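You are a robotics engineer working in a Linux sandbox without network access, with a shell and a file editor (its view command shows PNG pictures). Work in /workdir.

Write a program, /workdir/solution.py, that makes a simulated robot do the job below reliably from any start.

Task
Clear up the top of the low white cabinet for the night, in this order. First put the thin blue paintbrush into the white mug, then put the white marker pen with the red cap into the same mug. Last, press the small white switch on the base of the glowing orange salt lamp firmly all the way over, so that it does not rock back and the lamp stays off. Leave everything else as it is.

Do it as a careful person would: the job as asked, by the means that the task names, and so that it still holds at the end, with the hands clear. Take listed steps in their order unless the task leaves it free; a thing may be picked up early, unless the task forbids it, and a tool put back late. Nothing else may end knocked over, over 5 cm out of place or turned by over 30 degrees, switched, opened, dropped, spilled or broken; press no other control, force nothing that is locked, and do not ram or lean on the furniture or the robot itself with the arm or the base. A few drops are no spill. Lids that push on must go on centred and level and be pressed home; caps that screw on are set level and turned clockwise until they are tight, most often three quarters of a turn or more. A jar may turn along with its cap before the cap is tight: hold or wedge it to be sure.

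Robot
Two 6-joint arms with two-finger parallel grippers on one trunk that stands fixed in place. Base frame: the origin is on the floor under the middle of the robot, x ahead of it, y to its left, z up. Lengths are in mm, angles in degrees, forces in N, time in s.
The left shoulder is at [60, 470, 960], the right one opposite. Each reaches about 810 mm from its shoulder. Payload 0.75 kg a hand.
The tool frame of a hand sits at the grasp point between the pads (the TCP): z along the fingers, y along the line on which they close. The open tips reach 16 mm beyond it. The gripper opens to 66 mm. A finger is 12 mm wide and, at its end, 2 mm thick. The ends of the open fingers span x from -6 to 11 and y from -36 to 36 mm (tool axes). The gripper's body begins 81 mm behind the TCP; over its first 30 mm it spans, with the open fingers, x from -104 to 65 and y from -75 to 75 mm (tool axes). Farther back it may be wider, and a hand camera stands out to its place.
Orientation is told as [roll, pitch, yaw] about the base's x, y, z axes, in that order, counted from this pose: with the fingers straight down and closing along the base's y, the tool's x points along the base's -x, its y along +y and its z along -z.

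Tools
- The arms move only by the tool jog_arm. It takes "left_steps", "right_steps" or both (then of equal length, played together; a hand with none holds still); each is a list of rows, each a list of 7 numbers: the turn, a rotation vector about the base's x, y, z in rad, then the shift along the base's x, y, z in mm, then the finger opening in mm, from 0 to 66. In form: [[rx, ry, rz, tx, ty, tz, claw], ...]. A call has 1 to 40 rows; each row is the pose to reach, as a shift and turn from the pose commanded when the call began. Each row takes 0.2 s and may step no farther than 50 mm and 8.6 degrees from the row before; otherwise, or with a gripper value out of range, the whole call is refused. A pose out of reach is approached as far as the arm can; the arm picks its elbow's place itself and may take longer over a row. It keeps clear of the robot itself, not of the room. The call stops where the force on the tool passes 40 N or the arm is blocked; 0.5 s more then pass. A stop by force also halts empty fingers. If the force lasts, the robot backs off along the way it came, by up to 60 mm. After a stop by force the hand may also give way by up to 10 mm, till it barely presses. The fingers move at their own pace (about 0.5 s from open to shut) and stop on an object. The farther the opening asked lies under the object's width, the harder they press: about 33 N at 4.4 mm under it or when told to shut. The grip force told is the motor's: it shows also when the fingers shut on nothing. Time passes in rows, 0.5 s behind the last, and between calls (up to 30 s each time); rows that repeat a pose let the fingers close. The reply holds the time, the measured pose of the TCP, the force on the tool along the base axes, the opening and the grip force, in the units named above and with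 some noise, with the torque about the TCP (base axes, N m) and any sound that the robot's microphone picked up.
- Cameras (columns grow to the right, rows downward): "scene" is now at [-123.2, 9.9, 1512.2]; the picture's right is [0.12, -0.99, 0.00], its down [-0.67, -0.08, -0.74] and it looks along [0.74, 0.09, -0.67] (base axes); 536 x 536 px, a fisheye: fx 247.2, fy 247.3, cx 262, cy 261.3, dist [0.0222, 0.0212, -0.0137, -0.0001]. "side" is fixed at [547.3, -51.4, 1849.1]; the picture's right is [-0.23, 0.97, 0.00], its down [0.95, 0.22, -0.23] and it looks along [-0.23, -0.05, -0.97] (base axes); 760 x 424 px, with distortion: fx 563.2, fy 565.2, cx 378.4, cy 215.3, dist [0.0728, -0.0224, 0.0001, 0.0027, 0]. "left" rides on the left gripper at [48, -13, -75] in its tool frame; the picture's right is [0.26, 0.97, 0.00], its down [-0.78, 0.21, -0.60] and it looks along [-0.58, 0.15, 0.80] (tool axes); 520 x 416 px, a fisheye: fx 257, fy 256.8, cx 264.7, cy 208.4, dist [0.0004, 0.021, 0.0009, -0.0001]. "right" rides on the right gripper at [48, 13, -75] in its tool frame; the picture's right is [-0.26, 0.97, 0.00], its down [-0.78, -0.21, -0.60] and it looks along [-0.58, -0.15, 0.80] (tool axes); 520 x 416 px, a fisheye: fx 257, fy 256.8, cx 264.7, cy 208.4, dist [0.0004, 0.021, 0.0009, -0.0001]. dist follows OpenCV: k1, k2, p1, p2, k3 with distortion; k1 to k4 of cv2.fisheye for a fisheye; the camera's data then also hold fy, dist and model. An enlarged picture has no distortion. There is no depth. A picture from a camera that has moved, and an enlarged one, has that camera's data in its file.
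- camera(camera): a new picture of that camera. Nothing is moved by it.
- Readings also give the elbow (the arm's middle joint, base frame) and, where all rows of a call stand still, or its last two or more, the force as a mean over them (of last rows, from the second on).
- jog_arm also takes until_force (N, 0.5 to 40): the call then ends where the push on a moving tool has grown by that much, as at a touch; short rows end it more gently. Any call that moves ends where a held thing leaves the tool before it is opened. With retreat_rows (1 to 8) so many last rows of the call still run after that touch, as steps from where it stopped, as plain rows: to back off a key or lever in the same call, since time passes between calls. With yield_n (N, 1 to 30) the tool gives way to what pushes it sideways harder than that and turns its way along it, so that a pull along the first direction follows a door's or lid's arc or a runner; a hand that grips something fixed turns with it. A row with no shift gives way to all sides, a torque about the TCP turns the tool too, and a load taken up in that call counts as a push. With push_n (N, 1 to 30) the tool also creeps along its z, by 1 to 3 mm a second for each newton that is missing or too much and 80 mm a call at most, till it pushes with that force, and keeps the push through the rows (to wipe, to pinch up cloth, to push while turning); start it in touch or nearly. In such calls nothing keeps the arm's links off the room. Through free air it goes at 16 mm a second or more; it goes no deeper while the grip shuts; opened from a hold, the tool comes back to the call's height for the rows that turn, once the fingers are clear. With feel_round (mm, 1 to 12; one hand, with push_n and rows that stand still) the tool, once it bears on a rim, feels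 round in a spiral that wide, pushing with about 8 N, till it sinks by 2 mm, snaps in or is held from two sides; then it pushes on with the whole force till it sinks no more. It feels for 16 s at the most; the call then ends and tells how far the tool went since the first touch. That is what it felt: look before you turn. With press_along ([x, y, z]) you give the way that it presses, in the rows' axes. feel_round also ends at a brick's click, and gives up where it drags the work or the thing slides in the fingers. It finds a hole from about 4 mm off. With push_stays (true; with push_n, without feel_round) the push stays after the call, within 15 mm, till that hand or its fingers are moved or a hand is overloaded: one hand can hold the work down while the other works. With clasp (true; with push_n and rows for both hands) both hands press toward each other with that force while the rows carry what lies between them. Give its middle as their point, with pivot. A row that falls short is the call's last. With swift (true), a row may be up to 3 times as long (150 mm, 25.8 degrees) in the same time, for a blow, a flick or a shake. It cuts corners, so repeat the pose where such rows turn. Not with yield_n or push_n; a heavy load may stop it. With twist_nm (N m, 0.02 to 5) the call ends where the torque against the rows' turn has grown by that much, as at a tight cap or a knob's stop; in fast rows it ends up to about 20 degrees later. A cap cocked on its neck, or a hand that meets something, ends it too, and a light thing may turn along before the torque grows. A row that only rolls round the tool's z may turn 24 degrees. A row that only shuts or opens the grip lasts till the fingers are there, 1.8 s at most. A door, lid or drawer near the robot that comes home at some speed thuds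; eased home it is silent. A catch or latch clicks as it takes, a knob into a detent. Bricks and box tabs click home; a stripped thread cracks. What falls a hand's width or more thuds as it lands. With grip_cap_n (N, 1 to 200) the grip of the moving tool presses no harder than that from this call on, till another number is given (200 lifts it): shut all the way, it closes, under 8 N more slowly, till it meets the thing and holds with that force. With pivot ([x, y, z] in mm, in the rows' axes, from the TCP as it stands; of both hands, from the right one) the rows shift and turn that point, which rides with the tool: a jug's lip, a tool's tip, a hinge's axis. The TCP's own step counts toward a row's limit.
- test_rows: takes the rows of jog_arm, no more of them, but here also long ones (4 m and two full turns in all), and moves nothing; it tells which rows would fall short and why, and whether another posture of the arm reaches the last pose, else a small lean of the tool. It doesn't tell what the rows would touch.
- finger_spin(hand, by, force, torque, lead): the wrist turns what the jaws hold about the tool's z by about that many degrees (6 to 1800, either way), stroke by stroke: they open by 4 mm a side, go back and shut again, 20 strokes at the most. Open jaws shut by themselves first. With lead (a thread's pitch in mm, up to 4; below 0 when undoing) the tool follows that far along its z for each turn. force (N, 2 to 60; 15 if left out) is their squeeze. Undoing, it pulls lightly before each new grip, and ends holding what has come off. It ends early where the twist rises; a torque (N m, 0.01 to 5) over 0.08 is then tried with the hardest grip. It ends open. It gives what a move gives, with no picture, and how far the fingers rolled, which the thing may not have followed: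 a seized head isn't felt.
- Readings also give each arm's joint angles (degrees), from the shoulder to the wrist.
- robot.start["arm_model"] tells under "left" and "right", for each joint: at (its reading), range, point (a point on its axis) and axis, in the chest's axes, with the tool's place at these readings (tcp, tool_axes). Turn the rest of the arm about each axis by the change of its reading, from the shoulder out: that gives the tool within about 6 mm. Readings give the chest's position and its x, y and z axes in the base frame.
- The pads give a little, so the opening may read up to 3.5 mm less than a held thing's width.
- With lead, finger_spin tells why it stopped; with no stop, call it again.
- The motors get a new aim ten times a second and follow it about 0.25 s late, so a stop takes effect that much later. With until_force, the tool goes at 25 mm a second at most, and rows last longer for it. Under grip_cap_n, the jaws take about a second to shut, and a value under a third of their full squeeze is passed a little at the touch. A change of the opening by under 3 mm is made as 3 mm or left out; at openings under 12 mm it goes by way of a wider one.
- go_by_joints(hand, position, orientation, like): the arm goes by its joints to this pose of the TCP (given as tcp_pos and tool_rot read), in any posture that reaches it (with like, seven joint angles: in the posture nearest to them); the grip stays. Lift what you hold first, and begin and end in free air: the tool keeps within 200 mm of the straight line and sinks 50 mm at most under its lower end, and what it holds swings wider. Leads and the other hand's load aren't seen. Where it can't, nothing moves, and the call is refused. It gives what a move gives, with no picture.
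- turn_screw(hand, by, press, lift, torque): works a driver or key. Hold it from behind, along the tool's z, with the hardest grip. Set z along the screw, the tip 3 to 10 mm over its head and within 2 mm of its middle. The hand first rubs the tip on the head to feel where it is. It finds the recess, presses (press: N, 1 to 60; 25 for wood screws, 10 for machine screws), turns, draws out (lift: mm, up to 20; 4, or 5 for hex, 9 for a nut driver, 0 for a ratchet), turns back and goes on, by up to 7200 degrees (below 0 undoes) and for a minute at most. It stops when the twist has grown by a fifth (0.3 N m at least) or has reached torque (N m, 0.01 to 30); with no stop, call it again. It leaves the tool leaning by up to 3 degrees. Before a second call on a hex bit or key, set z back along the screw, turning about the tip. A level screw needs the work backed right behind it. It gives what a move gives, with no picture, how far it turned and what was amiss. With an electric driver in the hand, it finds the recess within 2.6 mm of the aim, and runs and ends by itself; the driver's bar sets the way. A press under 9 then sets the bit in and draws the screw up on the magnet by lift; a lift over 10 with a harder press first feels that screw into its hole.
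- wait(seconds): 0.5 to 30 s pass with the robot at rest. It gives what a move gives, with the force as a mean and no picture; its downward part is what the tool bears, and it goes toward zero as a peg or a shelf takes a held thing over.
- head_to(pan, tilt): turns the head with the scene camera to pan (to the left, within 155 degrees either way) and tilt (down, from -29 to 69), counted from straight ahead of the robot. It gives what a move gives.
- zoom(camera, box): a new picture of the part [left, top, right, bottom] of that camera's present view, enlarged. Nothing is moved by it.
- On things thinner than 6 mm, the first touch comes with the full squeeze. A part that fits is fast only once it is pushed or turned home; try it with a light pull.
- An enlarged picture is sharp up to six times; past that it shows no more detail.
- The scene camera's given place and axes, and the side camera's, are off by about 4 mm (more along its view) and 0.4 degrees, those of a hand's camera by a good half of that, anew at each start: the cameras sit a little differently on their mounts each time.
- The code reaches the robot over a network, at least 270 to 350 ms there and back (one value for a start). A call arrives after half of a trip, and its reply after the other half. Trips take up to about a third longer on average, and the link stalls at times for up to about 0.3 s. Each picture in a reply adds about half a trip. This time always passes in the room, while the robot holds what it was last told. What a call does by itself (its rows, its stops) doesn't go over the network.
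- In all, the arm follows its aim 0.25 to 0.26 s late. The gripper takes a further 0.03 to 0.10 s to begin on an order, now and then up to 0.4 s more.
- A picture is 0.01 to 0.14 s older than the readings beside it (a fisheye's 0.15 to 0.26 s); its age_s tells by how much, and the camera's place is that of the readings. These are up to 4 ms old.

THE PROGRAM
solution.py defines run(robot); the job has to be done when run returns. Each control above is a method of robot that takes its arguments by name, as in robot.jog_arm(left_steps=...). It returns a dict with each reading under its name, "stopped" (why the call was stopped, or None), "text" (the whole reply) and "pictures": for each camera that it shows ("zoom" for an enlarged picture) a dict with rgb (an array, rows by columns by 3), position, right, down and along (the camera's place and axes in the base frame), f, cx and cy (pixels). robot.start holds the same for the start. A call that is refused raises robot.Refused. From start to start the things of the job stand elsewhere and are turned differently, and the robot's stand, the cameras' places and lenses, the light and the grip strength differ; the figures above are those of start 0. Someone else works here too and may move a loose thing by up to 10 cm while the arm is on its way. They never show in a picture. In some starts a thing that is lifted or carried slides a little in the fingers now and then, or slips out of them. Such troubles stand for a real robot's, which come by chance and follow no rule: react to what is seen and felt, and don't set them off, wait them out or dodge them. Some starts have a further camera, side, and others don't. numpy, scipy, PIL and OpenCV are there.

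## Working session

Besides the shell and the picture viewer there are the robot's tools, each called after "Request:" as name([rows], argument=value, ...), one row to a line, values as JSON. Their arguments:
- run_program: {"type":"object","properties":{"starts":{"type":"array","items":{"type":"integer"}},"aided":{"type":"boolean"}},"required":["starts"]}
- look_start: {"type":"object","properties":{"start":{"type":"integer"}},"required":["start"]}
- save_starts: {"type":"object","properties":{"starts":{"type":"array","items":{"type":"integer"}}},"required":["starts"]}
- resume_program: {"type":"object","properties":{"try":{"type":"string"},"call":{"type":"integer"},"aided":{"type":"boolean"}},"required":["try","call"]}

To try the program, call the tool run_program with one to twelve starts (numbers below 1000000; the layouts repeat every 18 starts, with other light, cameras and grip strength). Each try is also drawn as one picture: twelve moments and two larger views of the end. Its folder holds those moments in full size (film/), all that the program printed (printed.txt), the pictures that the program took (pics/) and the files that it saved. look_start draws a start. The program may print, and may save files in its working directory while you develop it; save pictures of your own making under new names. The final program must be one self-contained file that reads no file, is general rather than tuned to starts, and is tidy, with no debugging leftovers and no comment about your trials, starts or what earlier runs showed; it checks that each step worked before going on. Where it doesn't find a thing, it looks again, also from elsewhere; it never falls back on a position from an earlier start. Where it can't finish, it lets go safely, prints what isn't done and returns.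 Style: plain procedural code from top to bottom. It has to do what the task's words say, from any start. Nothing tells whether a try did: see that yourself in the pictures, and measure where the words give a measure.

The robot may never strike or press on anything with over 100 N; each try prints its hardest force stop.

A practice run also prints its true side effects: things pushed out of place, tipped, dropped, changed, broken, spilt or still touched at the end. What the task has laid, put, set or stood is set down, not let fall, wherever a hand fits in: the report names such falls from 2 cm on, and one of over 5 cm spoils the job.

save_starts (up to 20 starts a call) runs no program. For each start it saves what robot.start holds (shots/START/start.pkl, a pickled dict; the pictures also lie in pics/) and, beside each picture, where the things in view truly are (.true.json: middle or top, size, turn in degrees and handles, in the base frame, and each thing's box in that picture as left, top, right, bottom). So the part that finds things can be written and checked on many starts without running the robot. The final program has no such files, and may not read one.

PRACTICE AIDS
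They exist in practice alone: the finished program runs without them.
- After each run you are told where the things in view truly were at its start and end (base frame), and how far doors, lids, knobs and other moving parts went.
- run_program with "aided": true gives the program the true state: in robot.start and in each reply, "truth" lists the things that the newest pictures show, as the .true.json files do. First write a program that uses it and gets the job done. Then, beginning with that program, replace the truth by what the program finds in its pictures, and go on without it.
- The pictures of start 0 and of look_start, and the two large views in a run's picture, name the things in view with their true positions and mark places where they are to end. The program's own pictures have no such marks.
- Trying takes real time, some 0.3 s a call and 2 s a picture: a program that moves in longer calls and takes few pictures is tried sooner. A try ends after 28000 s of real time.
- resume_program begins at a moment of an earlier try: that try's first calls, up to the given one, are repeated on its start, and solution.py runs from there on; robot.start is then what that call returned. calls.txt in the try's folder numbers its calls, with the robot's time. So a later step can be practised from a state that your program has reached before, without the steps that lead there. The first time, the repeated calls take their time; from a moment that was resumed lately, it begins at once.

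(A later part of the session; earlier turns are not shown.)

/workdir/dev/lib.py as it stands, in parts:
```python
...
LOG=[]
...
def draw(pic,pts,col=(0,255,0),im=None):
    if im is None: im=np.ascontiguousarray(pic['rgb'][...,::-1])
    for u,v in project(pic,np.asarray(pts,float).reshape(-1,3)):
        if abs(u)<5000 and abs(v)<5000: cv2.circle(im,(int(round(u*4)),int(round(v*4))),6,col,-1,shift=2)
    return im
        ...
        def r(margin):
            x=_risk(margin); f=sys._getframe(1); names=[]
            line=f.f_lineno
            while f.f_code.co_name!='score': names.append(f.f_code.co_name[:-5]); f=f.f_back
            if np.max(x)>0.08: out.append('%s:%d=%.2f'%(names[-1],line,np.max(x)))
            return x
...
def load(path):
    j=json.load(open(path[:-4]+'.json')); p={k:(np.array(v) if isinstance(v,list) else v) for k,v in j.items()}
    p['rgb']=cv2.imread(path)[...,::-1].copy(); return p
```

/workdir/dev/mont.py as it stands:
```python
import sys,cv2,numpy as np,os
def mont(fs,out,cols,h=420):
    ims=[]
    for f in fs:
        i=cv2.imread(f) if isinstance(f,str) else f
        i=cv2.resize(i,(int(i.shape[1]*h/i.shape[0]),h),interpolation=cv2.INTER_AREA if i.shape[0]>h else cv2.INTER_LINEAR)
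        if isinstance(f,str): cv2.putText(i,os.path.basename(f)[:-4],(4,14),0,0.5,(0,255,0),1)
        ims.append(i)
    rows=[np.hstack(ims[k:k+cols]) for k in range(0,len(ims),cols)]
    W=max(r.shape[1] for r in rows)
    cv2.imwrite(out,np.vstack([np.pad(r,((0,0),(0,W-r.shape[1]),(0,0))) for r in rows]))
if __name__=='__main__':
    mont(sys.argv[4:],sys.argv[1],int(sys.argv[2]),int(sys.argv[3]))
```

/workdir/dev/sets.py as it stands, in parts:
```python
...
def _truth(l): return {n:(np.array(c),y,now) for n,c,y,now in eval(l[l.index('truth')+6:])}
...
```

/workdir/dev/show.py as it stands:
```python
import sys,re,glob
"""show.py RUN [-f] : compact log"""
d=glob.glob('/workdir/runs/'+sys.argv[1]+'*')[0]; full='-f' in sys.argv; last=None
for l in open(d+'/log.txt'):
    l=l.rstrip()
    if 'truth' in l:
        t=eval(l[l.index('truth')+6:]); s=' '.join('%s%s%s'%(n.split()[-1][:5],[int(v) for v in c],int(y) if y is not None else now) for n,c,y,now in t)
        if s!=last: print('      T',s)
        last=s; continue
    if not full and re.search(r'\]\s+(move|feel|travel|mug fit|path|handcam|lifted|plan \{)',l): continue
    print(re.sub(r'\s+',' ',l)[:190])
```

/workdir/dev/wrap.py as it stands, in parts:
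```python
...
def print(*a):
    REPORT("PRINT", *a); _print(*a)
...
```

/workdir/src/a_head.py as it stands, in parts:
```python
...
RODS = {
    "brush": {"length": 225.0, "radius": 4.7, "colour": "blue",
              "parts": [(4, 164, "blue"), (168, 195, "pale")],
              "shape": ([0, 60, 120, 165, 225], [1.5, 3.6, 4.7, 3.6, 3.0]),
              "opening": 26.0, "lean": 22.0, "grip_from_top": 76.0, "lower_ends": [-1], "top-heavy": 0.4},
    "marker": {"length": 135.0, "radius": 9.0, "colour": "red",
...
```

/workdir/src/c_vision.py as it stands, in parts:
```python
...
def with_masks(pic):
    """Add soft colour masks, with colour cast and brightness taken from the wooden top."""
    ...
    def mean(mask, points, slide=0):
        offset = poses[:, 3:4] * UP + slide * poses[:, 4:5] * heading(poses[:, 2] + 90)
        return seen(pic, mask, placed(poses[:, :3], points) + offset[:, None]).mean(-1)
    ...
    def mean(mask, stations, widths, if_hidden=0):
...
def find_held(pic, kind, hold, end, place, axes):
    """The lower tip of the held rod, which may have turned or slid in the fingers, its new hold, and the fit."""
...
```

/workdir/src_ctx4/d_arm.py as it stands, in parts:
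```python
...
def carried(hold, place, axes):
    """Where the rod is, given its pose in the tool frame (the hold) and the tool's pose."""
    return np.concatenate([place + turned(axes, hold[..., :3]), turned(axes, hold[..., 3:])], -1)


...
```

Request:
run_program(starts=[29,30,32,33,34,35,36,37,38,39,40,41], aided=true)

```text
start 29: the program ran to its end; ended at 302 s after 194 calls; force stops 0; side effects: none; picture: runs/018_start29/film.png
truly, at the start (base frame, mm): art brush middle [517.0, 309.0, 745.0], turned 146.0 degrees; mug middle [513.0, -391.0, 787.0], turned 170.0 degrees; marker pen middle [484.0, -130.0, 749.0], turned -106.0 degrees; lamp switch middle [570.0, 25.0, 764.0], slid to 5.0 (shut -5.0, open 5.0); salt lamp middle [639.0, 20.0, 840.0], turned 90.0 degrees
truly, at the end (base frame, mm): art brush middle [534.0, -428.0, 841.0], turned -69.0 degrees; mug middle [513.0, -391.0, 787.0], turned 170.0 degrees; marker pen middle [537.0, -402.0, 809.0], turned -64.0 degrees; lamp switch middle [570.0, 15.0, 764.0], slid to -5.0 (shut -5.0, open 5.0)
truly, parts that move: lamp switch slides from -5 (shut) to 5 (open) mm: 5 at the start, -5 to 5 on the way, -5 at the end; left cabinet door turns from 0 (shut) to 105 (open) degrees: 0 at the start, 0 to 0 on the way, 0 at the end; right cabinet door turns from 0 (shut) to 105 (open) degrees: 0 at the start, 0 to 0 on the way, 0 at the end; spray bottle trigger turns from 0 (shut) to 20 (open) degrees: -0 at the start, -0 to -0 on the way, -0 at the end
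Done: put the paintbrush into the mug.
Done: put the marker into the mug.
Done: switch the lamp off.
calls 194 pics 39 sim 300 s real 317 s

start 30: the program ran to its end; ended at 319 s after 206 calls; force stops 0; side effects: none; picture: runs/018_start30/film.png
truly, at the start (base frame, mm): art brush middle [383.0, 161.0, 745.0], turned 155.0 degrees; mug middle [384.0, -314.0, 787.0], turned -70.0 degrees; marker pen middle [404.0, -161.0, 749.0], turned -11.0 degrees; lamp switch middle [420.0, -25.0, 764.0], slid to 5.0 (shut -5.0, open 5.0); lid middle [590.0, -310.0, 950.0], turned 90.0 degrees; salt lamp middle [489.0, -30.0, 840.0], turned 90.0 degrees; water bottle middle [590.0, -310.0, 846.0], turned 90.0 degrees; spray bottle trigger middle [602.0, -448.0, 965.0], turned to -0.0 degrees (shut 0.0, open 20.0); spray bottle middle [570.0, -430.0, 875.0], turned 150.0 degrees
truly, at the end (base frame, mm): art brush middle [388.0, -266.0, 840.0], turned 66.0 degrees; mug middle [384.0, -314.0, 787.0], turned -69.0 degrees; marker pen middle [355.0, -288.0, 814.0], turned 81.0 degrees; lamp switch middle [420.0, -35.0, 764.0], slid to -5.0 (shut -5.0, open 5.0); spray bottle trigger middle [602.0, -448.0, 965.0], turned to -0.0 degrees (shut 0.0, open 20.0); lid middle [590.0, -310.0, 950.0], turned 90.0 degrees; spray bottle middle [570.0, -430.0, 875.0], turned 150.0 degrees
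truly, parts that move: lamp switch slides from -5 (shut) to 5 (open) mm: 5 at the start, -5 to 5 on the way, -5 at the end; spray bottle trigger turns from 0 (shut) to 20 (open) degrees: -0 at the start, -0 to -0 on the way, -0 at the end; left cabinet door turns from 0 (shut) to 105 (open) degrees: 0 at the start, 0 to 0 on the way, 0 at the end; right cabinet door turns from 0 (shut) to 105 (open) degrees: 0 at the start, 0 to 0 on the way, 0 at the end
Done: put the paintbrush into the mug.
Done: put the marker into the mug.
Done: switch the lamp off.
calls 206 pics 45 sim 316 s real 340 s

start 32: the program ran to its end; ended at 400 s after 241 calls; force stops 1, the hardest at 40 N; side effects: none; picture: runs/018_start32/film.png
truly, at the start (base frame, mm): art brush middle [430.0, 298.0, 745.0], turned 14.0 degrees; mug middle [464.0, -328.0, 787.0], turned 0.0 degrees; marker pen middle [453.0, -121.0, 749.0], turned -173.0 degrees; lamp switch middle [470.0, 25.0, 764.0], slid to 5.0 (shut -5.0, open 5.0); salt lamp middle [539.0, 20.0, 840.0], turned 90.0 degrees; lid middle [640.0, -260.0, 950.0], turned 90.0 degrees; water bottle middle [640.0, -260.0, 846.0], turned 90.0 degrees; salt lamp cord middle [643.0, 209.0, 755.0]; spray bottle middle [620.0, -380.0, 875.0], turned 150.0 degrees
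truly, at the end (base frame, mm): art brush middle [462.0, -357.0, 839.0], turned -71.0 degrees; mug middle [464.0, -328.0, 787.0], turned 0.0 degrees; marker pen middle [435.0, -342.0, 814.0], turned 56.0 degrees; lamp switch middle [471.0, 11.0, 764.0], slid to -5.0 (shut -5.0, open 5.0)
truly, parts that move: lamp switch slides from -5 (shut) to 5 (open) mm: 5 at the start, -5 to 5 on the way, -5 at the end; left cabinet door turns from 0 (shut) to 105 (open) degrees: 0 at the start, 0 to 0 on the way, 0 at the end; right cabinet door turns from 0 (shut) to 105 (open) degrees: 0 at the start, 0 to 0 on the way, 0 at the end; spray bottle trigger turns from 0 (shut) to 20 (open) degrees: -0 at the start, -0 to -0 on the way, -0 at the end
Trying again: the brush has been moved.
Done: put the paintbrush into the mug.
Done: put the marker into the mug.
Done: switch the lamp off.
calls 241 pics 54 sim 398 s real 407 s

start 33: the program ran to its end; ended at 300 s after 201 calls; force stops 0; side effects: none; picture: runs/018_start33/film.png
truly, at the start (base frame, mm): art brush middle [450.0, 109.0, 745.0], turned -82.0 degrees; mug middle [574.0, -247.0, 787.0], turned 138.0 degrees; marker pen middle [408.0, -165.0, 749.0], turned 86.0 degrees; lamp switch middle [520.0, -25.0, 764.0], slid to 5.0 (shut -5.0, open 5.0); salt lamp middle [589.0, -30.0, 840.0], turned 90.0 degrees; lid middle [690.0, -310.0, 950.0], turned 90.0 degrees; salt lamp cord middle [693.0, 159.0, 755.0]
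truly, at the end (base frame, mm): art brush middle [612.0, -280.0, 840.0], turned -35.0 degrees; mug middle [574.0, -247.0, 787.0], turned 138.0 degrees; marker pen middle [587.0, -244.0, 814.0], turned 45.0 degrees; lamp switch middle [520.0, -35.0, 764.0], slid to -5.0 (shut -5.0, open 5.0)
truly, parts that move: lamp switch slides from -5 (shut) to 5 (open) mm: 5 at the start, -5 to 5 on the way, -5 at the end; left cabinet door turns from 0 (shut) to 105 (open) degrees: 0 at the start, 0 to 0 on the way, 0 at the end; spray bottle trigger turns from 0 (shut) to 20 (open) degrees: -0 at the start, -0 to -0 on the way, -0 at the end; right cabinet door turns from 0 (shut) to 105 (open) degrees: 0 at the start, 0 to 0 on the way, 0 at the end
Done: put the paintbrush into the mug.
Done: put the marker into the mug.
Done: switch the lamp off.
calls 201 pics 41 sim 298 s real 310 s

start 34: the program ran to its end; ended at 400 s after 244 calls; force stops 0; side effects: none; picture: runs/018_start34/film.png
truly, at the start (base frame, mm): art brush middle [541.0, 268.0, 745.0], turned -82.0 degrees; mug middle [495.0, -386.0, 787.0], turned 85.0 degrees; marker pen middle [579.0, -163.0, 749.0], turned -179.0 degrees; lamp switch middle [570.0, -25.0, 764.0], slid to 5.0 (shut -5.0, open 5.0); salt lamp middle [639.0, -30.0, 840.0], turned 90.0 degrees; lid middle [740.0, -310.0, 950.0], turned 90.0 degrees; water bottle middle [740.0, -310.0, 846.0], turned 90.0 degrees
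truly, at the end (base frame, mm): art brush middle [492.0, -438.0, 839.0], turned -78.0 degrees; mug middle [491.0, -389.0, 787.0], turned 80.0 degrees; marker pen middle [465.0, -403.0, 814.0], turned 51.0 degrees; lamp switch middle [570.0, -35.0, 764.0], slid to -5.0 (shut -5.0, open 5.0)
truly, parts that move: lamp switch slides from -5 (shut) to 5 (open) mm: 5 at the start, -5 to 5 on the way, -5 at the end; left cabinet door turns from 0 (shut) to 105 (open) degrees: 0 at the start, 0 to 0 on the way, 0 at the end; right cabinet door turns from 0 (shut) to 105 (open) degrees: 0 at the start, 0 to 0 on the way, 0 at the end; spray bottle trigger turns from 0 (shut) to 20 (open) degrees: -0 at the start, -0 to -0 on the way, -0 at the end
Trying again: the brush has been moved.
Done: put the paintbrush into the mug.
Done: put the marker into the mug.
Done: switch the lamp off.
calls 244 pics 52 sim 398 s real 401 s

start 35: the program ran to its end; ended at 474 s after 308 calls; force stops 1, the hardest at 40 N; side effects: none; picture: runs/018_start35/film.png
truly, at the start (base frame, mm): art brush middle [420.0, 53.0, 745.0], turned 96.0 degrees; mug middle [457.0, -366.0, 787.0], turned 51.0 degrees; marker pen middle [521.0, -176.0, 749.0], turned -12.0 degrees; lamp switch middle [470.0, 25.0, 764.0], slid to 5.0 (shut -5.0, open 5.0); lid middle [640.0, -260.0, 950.0], turned 90.0 degrees; salt lamp middle [539.0, 20.0, 840.0], turned 90.0 degrees; water bottle middle [640.0, -260.0, 846.0], turned 90.0 degrees; spray bottle middle [620.0, -380.0, 875.0], turned 150.0 degrees; salt lamp cord middle [643.0, 209.0, 755.0]
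truly, at the end (base frame, mm): art brush middle [461.0, -409.0, 840.0], turned -58.0 degrees; mug middle [458.0, -366.0, 787.0], turned 51.0 degrees; marker pen middle [453.0, -361.0, 814.0], turned -82.0 degrees; lamp switch middle [470.0, 15.0, 764.0], slid to -5.0 (shut -5.0, open 5.0)
truly, parts that move: lamp switch slides from -5 (shut) to 5 (open) mm: 5 at the start, -5 to 5 on the way, -5 at the end; left cabinet door turns from 0 (shut) to 105 (open) degrees: 0 at the start, 0 to 0 on the way, 0 at the end; right cabinet door turns from 0 (shut) to 105 (open) degrees: 0 at the start, 0 to 0 on the way, 0 at the end; spray bottle trigger turns from 0 (shut) to 20 (open) degrees: -0 at the start, -0 to -0 on the way, -0 at the end
Trying again: the marker didn't go into the mug.
Trying again: the marker didn't go into the mug.
Done: put the paintbrush into the mug.
Done: put the marker into the mug.
Done: switch the lamp off.
calls 308 pics 59 sim 472 s real 471 s

start 36: the program ran to its end; ended at 304 s after 195 calls; force stops 0; side effects: none; picture: runs/018_start36/film.png
truly, at the start (base frame, mm): art brush middle [488.0, 260.0, 745.0], turned -61.0 degrees; mug middle [460.0, -401.0, 787.0], turned -22.0 degrees; marker pen middle [454.0, -117.0, 749.0], turned 166.0 degrees; lamp switch middle [470.0, 25.0, 764.0], slid to 5.0 (shut -5.0, open 5.0); lid middle [640.0, -260.0, 950.0], turned 90.0 degrees; salt lamp middle [539.0, 20.0, 840.0], turned 90.0 degrees; water bottle middle [640.0, -260.0, 846.0], turned 90.0 degrees; spray bottle middle [620.0, -380.0, 875.0], turned 150.0 degrees; salt lamp cord middle [643.0, 209.0, 755.0]; salt lamp plug middle [738.0, 260.0, 860.0], turned -90.0 degrees
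truly, at the end (base frame, mm): art brush middle [450.0, -430.0, 847.0], turned -75.0 degrees; mug middle [460.0, -401.0, 787.0], turned -22.0 degrees; marker pen middle [438.0, -369.0, 814.0], turned -73.0 degrees; lamp switch middle [470.0, 5.0, 764.0], slid to -5.0 (shut -5.0, open 5.0)
truly, parts that move: lamp switch slides from -5 (shut) to 5 (open) mm: 5 at the start, -5 to 5 on the way, -5 at the end; left cabinet door turns from 0 (shut) to 105 (open) degrees: 0 at the start, 0 to 0 on the way, 0 at the end; spray bottle trigger turns from 0 (shut) to 20 (open) degrees: -0 at the start, -0 to -0 on the way, -0 at the end; right cabinet door turns from 0 (shut) to 105 (open) degrees: 0 at the start, 0 to 0 on the way, 0 at the end
Done: put the paintbrush into the mug.
Done: put the marker into the mug.
Done: switch the lamp off.
calls 195 pics 41 sim 302 s real 312 s

start 37: the program ran to its end; ended at 323 s after 206 calls; force stops 0; side effects: none; picture: runs/018_start37/film.png
truly, at the start (base frame, mm): art brush middle [468.0, 324.0, 745.0], turned -105.0 degrees; mug middle [593.0, -187.0, 787.0], turned 147.0 degrees; marker pen middle [524.0, -43.0, 749.0], turned 99.0 degrees; lamp switch middle [570.0, 25.0, 764.0], slid to 5.0 (shut -5.0, open 5.0); lid middle [740.0, -260.0, 950.0], turned 90.0 degrees; salt lamp middle [639.0, 20.0, 840.0], turned 90.0 degrees; water bottle middle [740.0, -260.0, 846.0], turned 90.0 degrees; spray bottle middle [720.0, -380.0, 875.0], turned 150.0 degrees
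truly, at the end (base frame, mm): art brush middle [638.0, -211.0, 840.0], turned -22.0 degrees; mug middle [593.0, -187.0, 787.0], turned 147.0 degrees; marker pen middle [610.0, -180.0, 814.0], turned 39.0 degrees; lamp switch middle [570.0, 15.0, 764.0], slid to -5.0 (shut -5.0, open 5.0)
truly, parts that move: lamp switch slides from -5 (shut) to 5 (open) mm: 5 at the start, -5 to 5 on the way, -5 at the end; left cabinet door turns from 0 (shut) to 105 (open) degrees: 0 at the start, 0 to 0 on the way, 0 at the end; right cabinet door turns from 0 (shut) to 105 (open) degrees: 0 at the start, 0 to 0 on the way, 0 at the end; spray bottle trigger turns from 0 (shut) to 20 (open) degrees: -0 at the start, -0 to -0 on the way, -0 at the end
Trying again: the brush has been moved.
Done: put the paintbrush into the mug.
Done: put the marker into the mug.
Done: switch the lamp off.
calls 206 pics 47 sim 321 s real 348 s

start 38: the program ran to its end; ended at 349 s after 220 calls; force stops 0; side effects: none; picture: runs/018_start38/film.png
truly, at the start (base frame, mm): art brush middle [611.0, 215.0, 745.0], turned 83.0 degrees; mug middle [597.0, -214.0, 787.0], turned 74.0 degrees; marker pen middle [514.0, -98.0, 749.0], turned -10.0 degrees; lamp switch middle [570.0, 25.0, 764.0], slid to 5.0 (shut -5.0, open 5.0)
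truly, at the end (base frame, mm): art brush middle [625.0, -233.0, 839.0], turned -3.0 degrees; mug middle [597.0, -214.0, 787.0], turned 74.0 degrees; marker pen middle [591.0, -211.0, 814.0], turned 47.0 degrees; lamp switch middle [570.0, 15.0, 764.0], slid to -5.0 (shut -5.0, open 5.0)
truly, parts that move: lamp switch slides from -5 (shut) to 5 (open) mm: 5 at the start, -5 to 5 on the way, -5 at the end; left cabinet door turns from 0 (shut) to 105 (open) degrees: 0 at the start, 0 to 0 on the way, 0 at the end; spray bottle trigger turns from 0 (shut) to 20 (open) degrees: -0 at the start, -0 to -0 on the way, -0 at the end; right cabinet door turns from 0 (shut) to 105 (open) degrees: 0 at the start, 0 to 0 on the way, 0 at the end
Trying again: the marker has been moved.
Done: put the paintbrush into the mug.
Done: put the marker into the mug.
Done: switch the lamp off.
calls 220 pics 46 sim 347 s real 369 s

start 39: the program ran to its end; ended at 312 s after 203 calls; force stops 0; side effects: none; picture: runs/018_start39/film.png
truly, at the start (base frame, mm): art brush middle [324.0, 152.0, 745.0], turned 97.0 degrees; mug middle [344.0, -378.0, 787.0], turned -156.0 degrees; marker pen middle [381.0, -214.0, 749.0], turned 17.0 degrees; lamp switch middle [420.0, -25.0, 764.0], slid to 5.0 (shut -5.0, open 5.0); salt lamp middle [489.0, -30.0, 840.0], turned 90.0 degrees; lid middle [590.0, -310.0, 950.0], turned 90.0 degrees; spray bottle trigger middle [602.0, -448.0, 965.0], turned to -0.0 degrees (shut 0.0, open 20.0)
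truly, at the end (base frame, mm): art brush middle [378.0, -399.0, 840.0], turned -67.0 degrees; mug middle [344.0, -378.0, 787.0], turned -156.0 degrees; marker pen middle [359.0, -360.0, 809.0], turned 57.0 degrees; lamp switch middle [420.0, -40.0, 764.0], slid to -5.0 (shut -5.0, open 5.0); spray bottle trigger middle [602.0, -448.0, 965.0], turned to -0.0 degrees (shut 0.0, open 20.0); lid middle [590.0, -310.0, 950.0], turned 90.0 degrees; spray bottle middle [570.0, -430.0, 875.0], turned 150.0 degrees
truly, parts that move: lamp switch slides from -5 (shut) to 5 (open) mm: 5 at the start, -5 to 5 on the way, -5 at the end; spray bottle trigger turns from 0 (shut) to 20 (open) degrees: -0 at the start, -0 to -0 on the way, -0 at the end; left cabinet door turns from 0 (shut) to 105 (open) degrees: 0 at the start, 0 to 0 on the way, 0 at the end; right cabinet door turns from 0 (shut) to 105 (open) degrees: 0 at the start, 0 to 0 on the way, 0 at the end
Done: put the paintbrush into the mug.
Done: put the marker into the mug.
Done: switch the lamp off.
calls 203 pics 41 sim 310 s real 327 s

start 40: the program ran to its end; ended at 14 s after 37 calls; force stops 0; side effects: none; picture: runs/018_start40/film.png
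truly, at the start (base frame, mm): art brush middle [484.0, 288.0, 745.0], turned 14.0 degrees; mug middle [434.0, -326.0, 787.0], turned -20.0 degrees; marker pen middle [475.0, -98.0, 749.0], turned 176.0 degrees; lamp switch middle [520.0, 25.0, 764.0], slid to 5.0 (shut -5.0, open 5.0); salt lamp middle [589.0, 20.0, 840.0], turned 90.0 degrees; lid middle [690.0, -260.0, 950.0], turned 90.0 degrees; water bottle middle [690.0, -260.0, 846.0], turned 90.0 degrees
truly, at the end (base frame, mm): art brush middle [484.0, 288.0, 745.0], turned 14.0 degrees; mug middle [434.0, -326.0, 787.0], turned -20.0 degrees; marker pen middle [475.0, -98.0, 749.0], turned 176.0 degrees; lamp switch middle [520.0, 25.0, 764.0], slid to 5.0 (shut -5.0, open 5.0); salt lamp middle [589.0, 20.0, 840.0], turned 90.0 degrees; lid middle [690.0, -260.0, 950.0], turned 90.0 degrees; water bottle middle [690.0, -260.0, 846.0], turned 90.0 degrees
truly, parts that move: lamp switch slides from -5 (shut) to 5 (open) mm: 5 at the start, 5 to 5 on the way, 5 at the end
Trying again: 66.1 is not a number from 0 to 66.
Trying again: 66.1 is not a number from 0 to 66.
Trying again: 66.1 is not a number from 0 to 66.
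Trying again: 66.1 is not a number from 0 to 66.
Trying again: 66.1 is not a number from 0 to 66.
Trying again: 66.1 is not a number from 0 to 66.
Trying again: 66.1 is not a number from 0 to 66.
Trying again: 66.1 is not a number from 0 to 66.
Trying again: 66.1 is not a number from 0 to 66.
Trying again: 66.1 is not a number from 0 to 66.
Trying again: 66.1 is not a number from 0 to 66.
Trying again: 66.1 is not a number from 0 to 66.
Trying again: 66.1 is not a number from 0 to 66.
Trying again: 66.1 is not a number from 0 to 66.
Trying again: 66.1 is not a number from 0 to 66.
Trying again: 66.1 is not a number from 0 to 66.
Trying again: 66.1 is not a number from 0 to 66.
Trying again: 66.1 is not a number from 0 to 66.
Trying again: 66.1 is not a number from 0 to 66.
Trying again: 66.1 is not a number from 0 to 66.
Trying again: 66.1 is not a number from 0 to 66.
Trying again: 66.1 is not a number from 0 to 66.
Trying again: 66.1 is not a number from 0 to 66.
Trying again: 66.1 is not a number from 0 to 66.
Trying again: 66.1 is not a number from 0 to 66.
Trying again: 66.1 is not a number from 0 to 66.
Trying again: 66.1 is not a number from 0 to 66.
Trying again: 66.1 is not a number from 0 to 66.
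Trying again: 66.1 is not a number from 0 to 66.
Trying again: 66.1 is not a number from 0 to 66.
Trying again: 66.1 is not a number from 0 to 66.
Trying again: 66.1 is not a number from 0 to 66.
Trying again: 66.1 is not a number from 0 to 66.
Trying again: 66.1 is not a number from 0 to 66.
Trying again: 66.1 is not a number from 0 to 66.
Trying again: 66.1 is not a number from 0 to 66.
The hands may not be clear: 66.1 is not a number from 0 to 66.
Not done: put the paintbrush into the mug.
Not done: put the marker into the mug.
Not done: switch the lamp off.
calls 0 pics 0 sim 0 s real 1 s

start 41: the program ran to its end; ended at 289 s after 194 calls; force stops 0; side effects: none; picture: runs/018_start41/film.png
truly, at the start (base frame, mm): art brush middle [513.0, 300.0, 745.0], turned -93.0 degrees; mug middle [552.0, -398.0, 787.0], turned 129.0 degrees; marker pen middle [522.0, -222.0, 749.0], turned 108.0 degrees; lamp switch middle [570.0, 25.0, 764.0], slid to 5.0 (shut -5.0, open 5.0); salt lamp middle [639.0, 20.0, 840.0], turned 90.0 degrees; lid middle [740.0, -260.0, 950.0], turned 90.0 degrees; spray bottle trigger middle [752.0, -398.0, 965.0], turned to -0.0 degrees (shut 0.0, open 20.0); water bottle middle [740.0, -260.0, 846.0], turned 90.0 degrees
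truly, at the end (base frame, mm): art brush middle [581.0, -439.0, 839.0], turned -52.0 degrees; mug middle [550.0, -399.0, 787.0], turned 127.0 degrees; marker pen middle [542.0, -423.0, 814.0], turned 37.0 degrees; lamp switch middle [570.0, 15.0, 764.0], slid to -5.0 (shut -5.0, open 5.0)
truly, parts that move: lamp switch slides from -5 (shut) to 5 (open) mm: 5 at the start, -5 to 5 on the way, -5 at the end; spray bottle trigger turns from 0 (shut) to 20 (open) degrees: -0 at the start, -0 to -0 on the way, -0 at the end; left cabinet door turns from 0 (shut) to 105 (open) degrees: 0 at the start, 0 to 0 on the way, 0 at the end; right cabinet door turns from 0 (shut) to 105 (open) degrees: 0 at the start, 0 to 0 on the way, 0 at the end
Done: put the paintbrush into the mug.
Done: put the marker into the mug.
Done: switch the lamp off.
calls 194 pics 39 sim 287 s real 301 s
```

```bash
cd /workdir && python3 dev/show.py 018_start35 | grep -n -E "in mug|PRINT|held expected|way|TEXT|T brush" | cut -c1-175 | sed -n 8,50p; grep -h "stopped in" runs/018*/log.txt | cut -c1-60,200-400; grep -A14 "switch touch" runs/018_start36/log.txt | grep -v truth| cut -c1-120
```

```text
30:      T brush[467, -405, 839]-51 mug[457, -366, 787]51 pen[521, -176, 749]-12 switc[470, 25, 764]5.0
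41:[120 p22 188s] way [ 41.75 0.32 0.54 -13.7 -12.27] 0.44
42:      T brush[467, -405, 839]-51 mug[457, -366, 787]51 pen[417, -375, 924]99 switc[470, 25, 764]5.0
45:[123 p23 198s] held expected [ 423.67 -391.02 924.84 -0.01 -0. -1. ] fit 0.93 tip error [ -0.11 -10.13 21.99]
46:      T brush[467, -405, 839]-51 mug[457, -366, 787]51 pen[417, -375, 924]101 switc[470, 25, 764]5.0
47:      T brush[467, -405, 839]-51 mug[457, -366, 787]51 pen[418, -385, 948]-7 switc[470, 25, 764]5.0
50:[128 p25 203s] held expected [ 424.53 -400.44 949.3 0.01 -0.02 -1. ] fit 0.93 tip error [-2.4 1.6 -2.66]
51:      T brush[467, -405, 839]-51 mug[457, -366, 787]51 pen[419, -385, 949]-8 switc[470, 25, 764]5.0
52:      T brush[466, -405, 840]-51 mug[457, -366, 788]51 pen[416, -384, 902]97 switc[470, 25, 764]5.0
53:[139 p27 213s] in mug 68.0 [ 435.98 -378.14 835. ]
54:[140 p27 216s] PRINT Trying again: the marker didn't go into the mug.
55:      T brush[467, -406, 839]-52 mug[457, -366, 787]52 pen[511, -162, 749]-6 switc[470, 25, 764]5.0
66:[179 p33 279s] way [ 40.02 0.36 0.01 -13.08 -13.13] 0.43
67:      T brush[467, -406, 839]-52 mug[457, -366, 787]52 pen[413, -379, 925]-123 switc[470, 25, 764]5.0
70:[182 p34 290s] held expected [ 418.93 -393.13 926.38 -0.02 0. -1. ] fit 0.9 tip error [ 0.89 -1.51 26.96]
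71:      T brush[467, -406, 839]-52 mug[457, -366, 787]52 pen[413, -379, 925]-130 switc[470, 25, 764]5.0
72:      T brush[465, -405, 840]-52 mug[456, -366, 788]52 pen[413, -378, 902]-178 switc[470, 25, 764]5.0
73:[190 p36 297s] in mug 61.6 [ 433.1 -378.26 835. ]
74:[191 p36 299s] PRINT Trying again: the marker didn't go into the mug.
75:      T brush[461, -409, 840]-58 mug[458, -366, 787]51 pen[507, -156, 749]-2 switc[470, 25, 764]5.0
86:[229 p42 366s] way [-79.84 6.53 2.59 14.78 8.66] 0.43
87:      T brush[461, -409, 840]-58 mug[458, -366, 787]51 pen[463, -373, 926]93 switc[470, 25, 764]5.0
90:[234 p43 383s] held expected [ 453.86 -378.14 925.34 -0.06 0.1 -0.99] fit 0.91 tip error [-8.09 6.55 13.31]
91:      T brush[461, -409, 840]-58 mug[458, -366, 787]51 pen[463, -373, 926]94 switc[470, 25, 764]5.0
92:      T brush[461, -409, 840]-58 mug[458, -366, 787]51 pen[453, -366, 938]107 switc[470, 25, 764]5.0
95:[237 p45 385s] held expected [ 444.46 -371.74 936.17 -0.07 0.1 -0.99] fit 0.92 tip error [ 4.74 -0.99 -0.37]
96:      T brush[461, -409, 840]-58 mug[458, -366, 787]51 pen[455, -364, 815]125 switc[470, 25, 764]5.0
97:[264 p47 412s] in mug -7.8 [ 435.09 -376.85 835. ]
98:      T brush[461, -409, 840]-58 mug[458, -366, 787]51 pen[453, -361, 814]-82 switc[470, 25, 764]5.0
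106:      T brush[461, -409, 840]-58 mug[458, -366, 787]51 pen[453, -361, 814]-82 switc[470, 25, 764]4.6
108:[294 p54 454s] TEXT jog_arm ['heard: click']
109:[298 p54 459s] TEXT jog_arm ['stopped in row 1 (left hand): the force on the tool passed its limit at 40 N (the readings are from after the stop); the commanded pose is no
110:      T brush[461, -409, 840]-58 mug[458, -366, 787]51 pen[453, -361, 814]-82 switc[470, 15, 764]-5.0
116:[308 p59 472s] PRINT Done: put the paintbrush into the mug.
117:[308 p59 472s] PRINT Done: put the marker into the mug.
118:[308 p59 472s] PRINT Done: switch the lamp off.
[230 p49 382s] TEXT jog_arm ['stopped in row 1 (left hand): , 58.6, 0.0, 59.8, -52.9, 52.9, 86.2], [465.2, -4.7, 780.4])]]
[298 p54 459s] TEXT jog_arm ['stopped in row 1 (left hand): , 57.1, 0.0, 64.1, -55.5, 50.5, 89.7], [469.3, 7.6, 777.0])]]
[178 p36 278s] switch touch 6.4 
[180 p36 281s] TEXT jog_arm ['heard: click']
[180 p36 281s]   feel 6.5 2.3 [-2.91  0.03 -3.2 ] [10.2, 20.6, -6.9]
[181 p36 282s]   feel 4.4 2.1 [-3.49  0.03 -3.1 ] [10.3, 20.7, -7.0]
[182 p36 284s]   feel 2.2 2.2 [-3.77  0.03 -3.1 ] [11.6, 21.7, -8.4]
[183 p36 284s]   feel 1.2 1.0 [-4.87  0.04 -2.8 ] [14.7, 26.1, -10.1]
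[184 p36 286s]   feel -0.5 1.6 [-6.15  0.06 -2.  ] [12.7, 26.6, -10.0]
[185 p36 287s]   feel -2.6 2.1 [-7.43  0.07 -1.4 ] [12.9, 26.7, -9.9]
[186 p36 288s]   feel -5.1 2.5 [-7.51  0.07 -1.2 ] [12.8, 25.8, -9.6]
[187 p36 289s]   feel -7.2 2.1 [-7.99  0.07 -0.8 ] [12.8, 26.2, -9.9]
[188 p37 289s] switch pushed 
[189 p37 292s] path right 0.0 worst 0.02 [-0.12 -1.25  0.18 -0.04 -1.06 -0.41 -0.45  0.29  0.7   1.64  2.52 -0.24]
[190 p37 300s]   travel [ 1.8  6.2 19. ]
```

```bash
cd /workdir && python3 dev/mont.py v/a.png 3 400 runs/018_start35/m*inmug_marker.png
```

```text
(no output)
```

View /workdir/v/a.png

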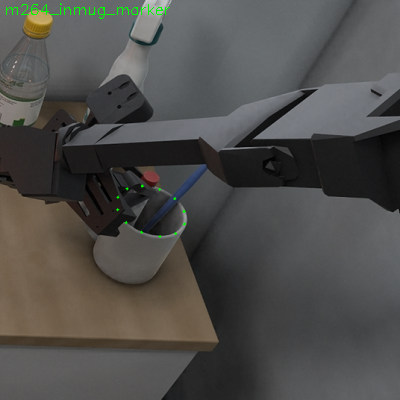

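```bash
cd /workdir && cat >> dev/sets.py <<'EOF'
def helds(pat='018'):
    for d in sorted(glob.glob(f'/workdir/runs/{pat}*')):
        T={}
        for l in open(d+'/log.txt'):
            if '    truth' in l: T.update(_truth(l))
            m=re.match(r'\[(\d+) .*held expected',l)
            if m: yield f'{d[14:]}/{m[1]}',pickle.load(open(f'{d}/m{int(m[1]):03d}_held.pkl','rb')),pickle.load(open(f'{d}/m{int(m[1]):03d}_held.args','rb')),dict(T)
EOF
cat > dev/t13.py <<'EOF'
exec(open('/workdir/dev/lib.py').read()); exec(open('/workdir/dev/sets.py').read())
out={'brush':[],'marker':[]}
for name,p,(kind,hold,end,place,axes),T in helds(sys.argv[1] if len(sys.argv)>1 else '018'):
    t=T['art brush' if kind=='brush' else 'marker pen'][0]; p=with_masks(p); e=carried(hold,place,axes)
    tip,h,fit=find_held(p,kind,hold,end,place,axes); zt=t[2]+end*RODS[kind]['length']/2*e[5]
    out[kind].append((tip[2]-zt,e[2]-t[2],fit,*LOG[-1][1][:2]))
    if abs(tip[2]-zt)>7 or fit<0.5 or abs(LOG[-1][1][0])>10: print(name,kind,end,round(fit,2),'fit z err',round(tip[2]-zt,1),'expected-truth',e[:3]-t,LOG[-1][1])
for k,o in out.items(): o=np.array(o); print(k,len(o),'mean',o.mean(0),'sd',o.std(0))
EOF
python3 dev/t13.py
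```

```text
018_start29/124 marker -1 0.69 fit z err -19.2 expected-truth [ -2.3  -2.3 -14.4] [ 6.9 -2.4 -0.4 12.9 -1.1  0.6 -6.2 -0.2]
018_start29/127 marker -1 0.64 fit z err -23.8 expected-truth [ -1.3  -2.1 -14.1] [ 7.6 -7.5  0.6 10.6 -1.2  0.9 -7.7 -0.5]
018_start30/134 marker 1 0.92 fit z err -27.3 expected-truth [11.2 -5.   8.5] [-1.3 35.2 -6.5  1.1 -0.5  0.2  1.   0. ]
018_start30/137 marker 1 0.92 fit z err -24.5 expected-truth [10.6 -3.9  9.2] [-0.6 33.2 -5.9  2.6 -0.5  0.1  1.4  0.1]
018_start32/117 brush -1 0.95 fit z err 13.4 expected-truth [ 6.4 -2.9 14.8] [  3.2  -3.3 -13.4   0.1  -1.6  -0.6   2.7   1.2]
018_start32/166 marker -1 0.78 fit z err -7.1 expected-truth [-7.7 12.5 -4.3] [ 2.9 -2.3 -3.2 -9.4 -1.4 -3.9 -5.7 -0.7]
018_start33/72 brush -1 0.97 fit z err 9.3 expected-truth [ 1.7 13.5  8.9] [ 2.2 -1.  -7.  -4.8 -0.7 -2.5  2.2  1. ]
018_start33/76 brush -1 0.96 fit z err 8.8 expected-truth [ 1.8 11.8  8.5] [ 2.4 -1.5 -6.4 -4.6 -0.4 -2.3  1.9  0.9]
018_start33/130 marker -1 0.66 fit z err -14.6 expected-truth [-14.8   8.2 -19. ] [11.1  1.4  7.1 -9.3  1.4 -6.2 -7.1 -1. ]
018_start33/133 marker -1 0.62 fit z err -16.5 expected-truth [-15.6   8.4 -19.1] [ 10.4   0.4   6.3 -12.    1.1  -5.6  -7.1  -1.3]
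018_start34/173 marker -1 0.82 fit z err -12.2 expected-truth [ -3.4   3.5 -10.4] [ 1.5 -1.3 -0.7 -3.9 -0.5 -2.3 -2.9  0.2]
018_start34/176 marker -1 0.82 fit z err -14.8 expected-truth [ -2.9   3.4 -11.8] [ 2.  -2.7 -5.   2.9 -1.4 -7.5 -5.5  0.4]
018_start35/123 marker 1 0.92 fit z err -17.3 expected-truth [  6.7 -16.    0.8] [ 4.  17.2 -7.6  4.5 -0.7  0.3  0.1 -0.2]
018_start35/128 marker 1 0.93 fit z err -19.0 expected-truth [  6.5 -15.4   1.3] [ 2.1 19.4 -4.   4.9 -0.7 -0.1 -0.1  0.2]
018_start35/182 marker 1 0.9 fit z err -23.8 expected-truth [  5.9 -14.1   1.4] [ 4.4 23.9 -7.4 -1.2 -1.  -1.  -1.   0.1]
018_start35/234 marker 1 0.91 fit z err -13.3 expected-truth [-9.1 -5.1 -0.7] [-4.8 10.7 -6.7  3.6 -1.   0.7 -6.8 -0.1]
018_start35/237 marker 1 0.92 fit z err -11.3 expected-truth [-8.5 -5.7 -1.8] [-5.4  6.5 -6.7  5.7 -1.6  1.  -5.5 -0.1]
018_start36/122 marker -1 0.66 fit z err -18.6 expected-truth [-2.3 -5.4  3.1] [ -4.3 -19.5  -3.5   0.2  -0.8   0.6  -6.2   0.1]
018_start36/125 marker -1 0.68 fit z err -37.5 expected-truth [-2.6 -4.3  2.4] [-12.1 -35.6   9.8   4.3  -2.4   1.9  -6.7   1.1]
018_start39/134 marker -1 0.64 fit z err -9.8 expected-truth [-10.4  10.  -12.5] [  4.2   1.4   1.9 -18.2   0.6  -2.1  -5.8   0. ]
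018_start39/137 marker -1 0.62 fit z err -11.3 expected-truth [-10.1   9.9 -12.8] [  3.5   0.1   1.8 -17.3  -0.   -2.1  -6.4  -1.2]
018_start41/124 marker -1 0.81 fit z err -10.5 expected-truth [ -2.6   8.6 -11. ] [  2.3  -0.1  -3.7 -11.1  -0.3  -5.9  -4.6  -0.9]
018_start41/128 marker -1 0.87 fit z err -11.0 expected-truth [ -2.2   7.9 -10.1] [  5.7  -0.7  -6.  -15.4  -0.7  -4.6  -3.4  -0.2]
brush 21 mean [ 0.2  0.9  1.   0.2 -0.9] sd [4.9 6.3 0.  2.2 3.3]
marker 26 mean [-14.   -4.6   0.8   1.4   3.6] sd [ 8.5  7.9  0.1  5.  14.1]
```

```bash
cd /workdir && python3 dev/show.py 018_start33 | grep -A16 "plans marker" | cut -c1-150; grep "plan {" runs/018_start33/log.txt | tail -1 | cut -c1-250; ls runs/018_start33/pics | grep right.png | tr '\n' ' '; python3 - <<'EOF'
import glob,sys
sys.path.insert(0,'/workdir/dev'); from mont import mont
f=sorted(glob.glob('/workdir/runs/018_start33/pics/*right.png'))
mont(f[-4:-1]+['/workdir/runs/018_start33/m130_held.png'],'/workdir/v/a.png',4,380)
EOF
```

```text
[109 p22 164s] plans marker [0.53 0.48 0.55 0.57]
[112 p23 178s] look marker [ 409.34 -165.59 749.53 0.07 1. -0.02] 0.67
[112 p23 178s] error [ 5.57 -2.68 0. ] 0.5
[114 p24 180s] look marker [ 407.41 -166.04 749.11 0.07 1. -0.03] 0.67
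[114 p24 180s] error [-1.73 -0.48 0. ] 0.3
[126 p24 194s] grip marker height 0.5 width 18.8
[127 p24 196s] way [45.09 2.39 -0.86 12.33 12.95] 0.74
      T brush[613, -279, 840]-34 mug[574, -247, 787]138 pen[623, -251, 949]164 switc[520, -25, 764]5.0
[130 p25 204s] mug moved [ 0.34 -0.15 0. ]
[130 p25 204s] held errors [ 10.21 -0.29 9.07 -10.31 0.4 -5.42 -7.92 -1.25]
[130 p25 204s] held expected [ 608.15 -242.79 929.98 0.03 0.01 1. ] fit 0.66 tip error [-39.81 7.31 -4.6 ]
      T brush[613, -279, 840]-34 mug[574, -247, 787]138 pen[583, -244, 945]100 switc[520, -25, 764]5.0
[133 p27 208s] mug moved [-0.15 0.58 0. ]
[133 p27 208s] held errors [ 10.55 0.22 7.08 -12.93 0.18 -5.43 -7.23 -1.14]
[133 p27 208s] held expected [ 567.4 -235.58 925.89 0.04 0.02 1. ] fit 0.62 tip error [ 4.42 3.49 -0.06]
      T brush[613, -279, 840]-34 mug[574, -247, 787]138 pen[583, -244, 945]99 switc[520, -25, 764]5.0
      T brush[613, -279, 840]-34 mug[574, -247, 787]138 pen[587, -243, 815]103 switc[520, -25, 764]5.0
[109 p22 164s] plan {'hand': 'right', 'hold': array([-44.69,   0.  ,  16.54,   0.98,   0.  ,  -0.19]), 'bank': np.float64(-0.943068370440226), 'end': -1, 'risk': np.float64(0.47858174912197105)}
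000_right.png 063_right.png 065_right.png 089_right.png 093_right.png 134_right.png 136_right.png 155_right.png 158_right.png 202_right.png 206_right.png 215_right.png 224_right.png 
```

View /workdir/v/a.png

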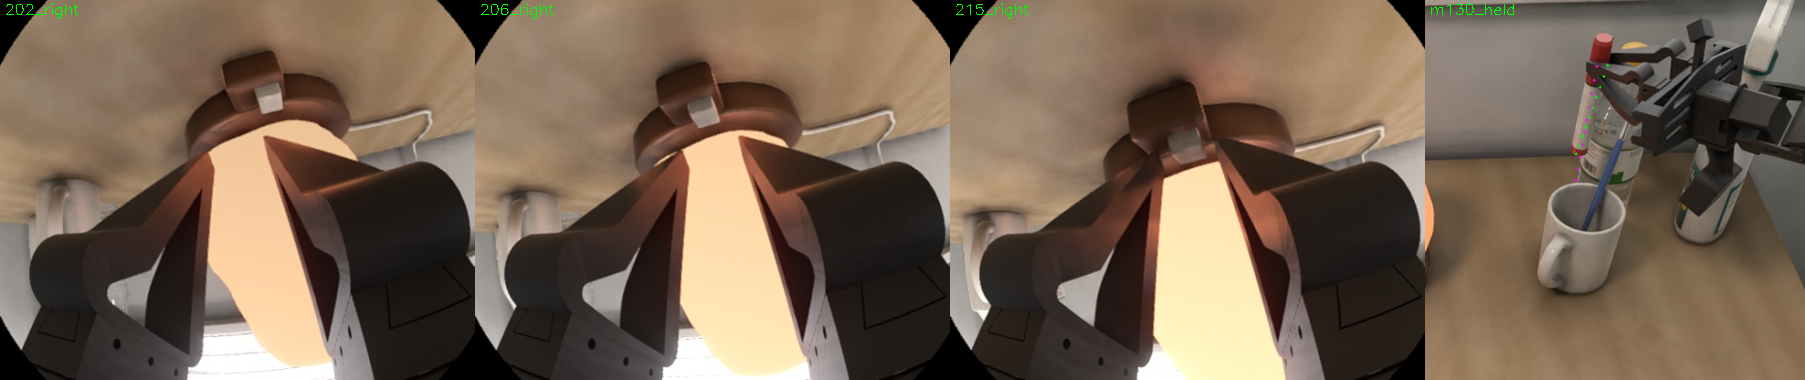

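```bash
cd /workdir && python3 - <<'EOF'
exec(open('/workdir/dev/lib.py').read())
a=load('runs/018_start33/pics/136_right.png'); r=np.array([407.41,-166.04,749.11,0.07,1,-0.03])
im=draw(a,r[:3]+(np.array([0,8,86,113,135])-67.5)[:,None]*r[3:])
p=pickle.load(open('runs/018_start33/m130_held.pkl','rb')); kind,hold,end,place,axes=pickle.load(open('runs/018_start33/m130_held.args','rb'))
e=carried(hold,place,axes); im2=draw(p,e[:3]+(np.array([0,8,86,113,135])-67.5)[:,None]*e[3:]); im2=draw(p,[place+16*axes[:,2]],(255,0,255),im2)
mont([im,'runs/018_start33/pics/155_right.png',im2[20:300,170:400]],'v/a.png',3,416)
EOF
```

```text
(no output)
```

View /workdir/v/a.png

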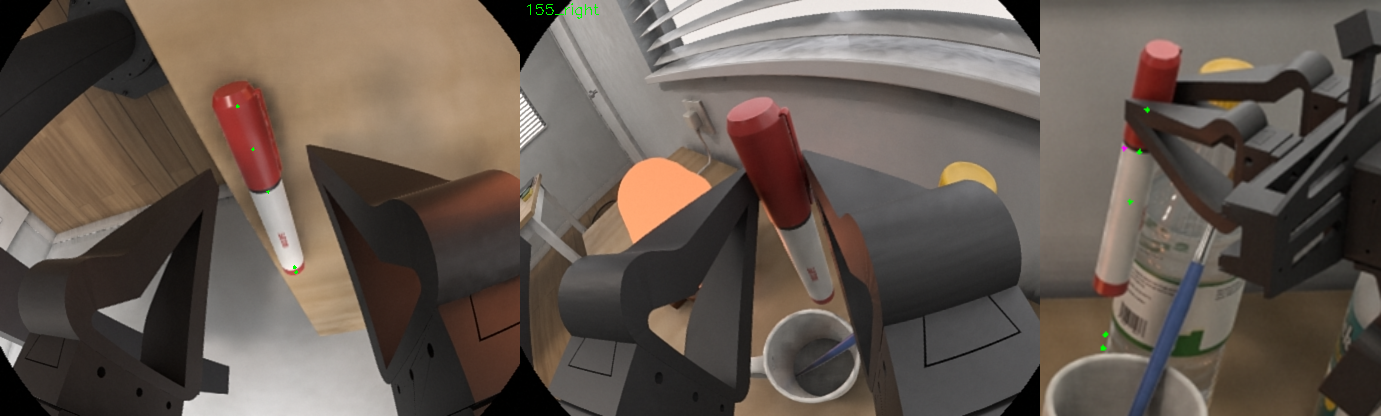

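```bash
cd /workdir && cat >> dev/sets.py <<'EOF'
def handcams(pat='018'):
    for d in sorted(glob.glob(f'/workdir/runs/{pat}*')):
        pics=[f for f in sorted(glob.glob(d+'/pics/*.png')) if '/000_' not in f]; T={}
        for l in open(d+'/log.txt'):
            if '    truth' in l: T.update(_truth(l))
            m=re.match(r'\[(\d+) .*held expected',l)
            if m: n=int(m[1])
            m=re.match(r'\[(\d+) p(\d+) .*handcam',l)
            if m: yield f'{d[14:]}/{n}',pics[int(m[2])-1],pickle.load(open(f'{d}/m{n:03d}_held.args','rb')),dict(T)
EOF
python3 - <<'EOF'
exec(open('/workdir/dev/lib.py').read()); exec(open('/workdir/dev/sets.py').read())
last={}
for name,f,a,T in handcams(): last[name.split('/')[0],a[0]]=f
ims=[cv2.imread(f) for (n,k),f in last.items() if k=='marker']+[cv2.imread(f) for (n,k),f in last.items() if k=='brush'][:7]
mont(ims,'v/a.png',6,208)
EOF
```

```text
(no output)
```

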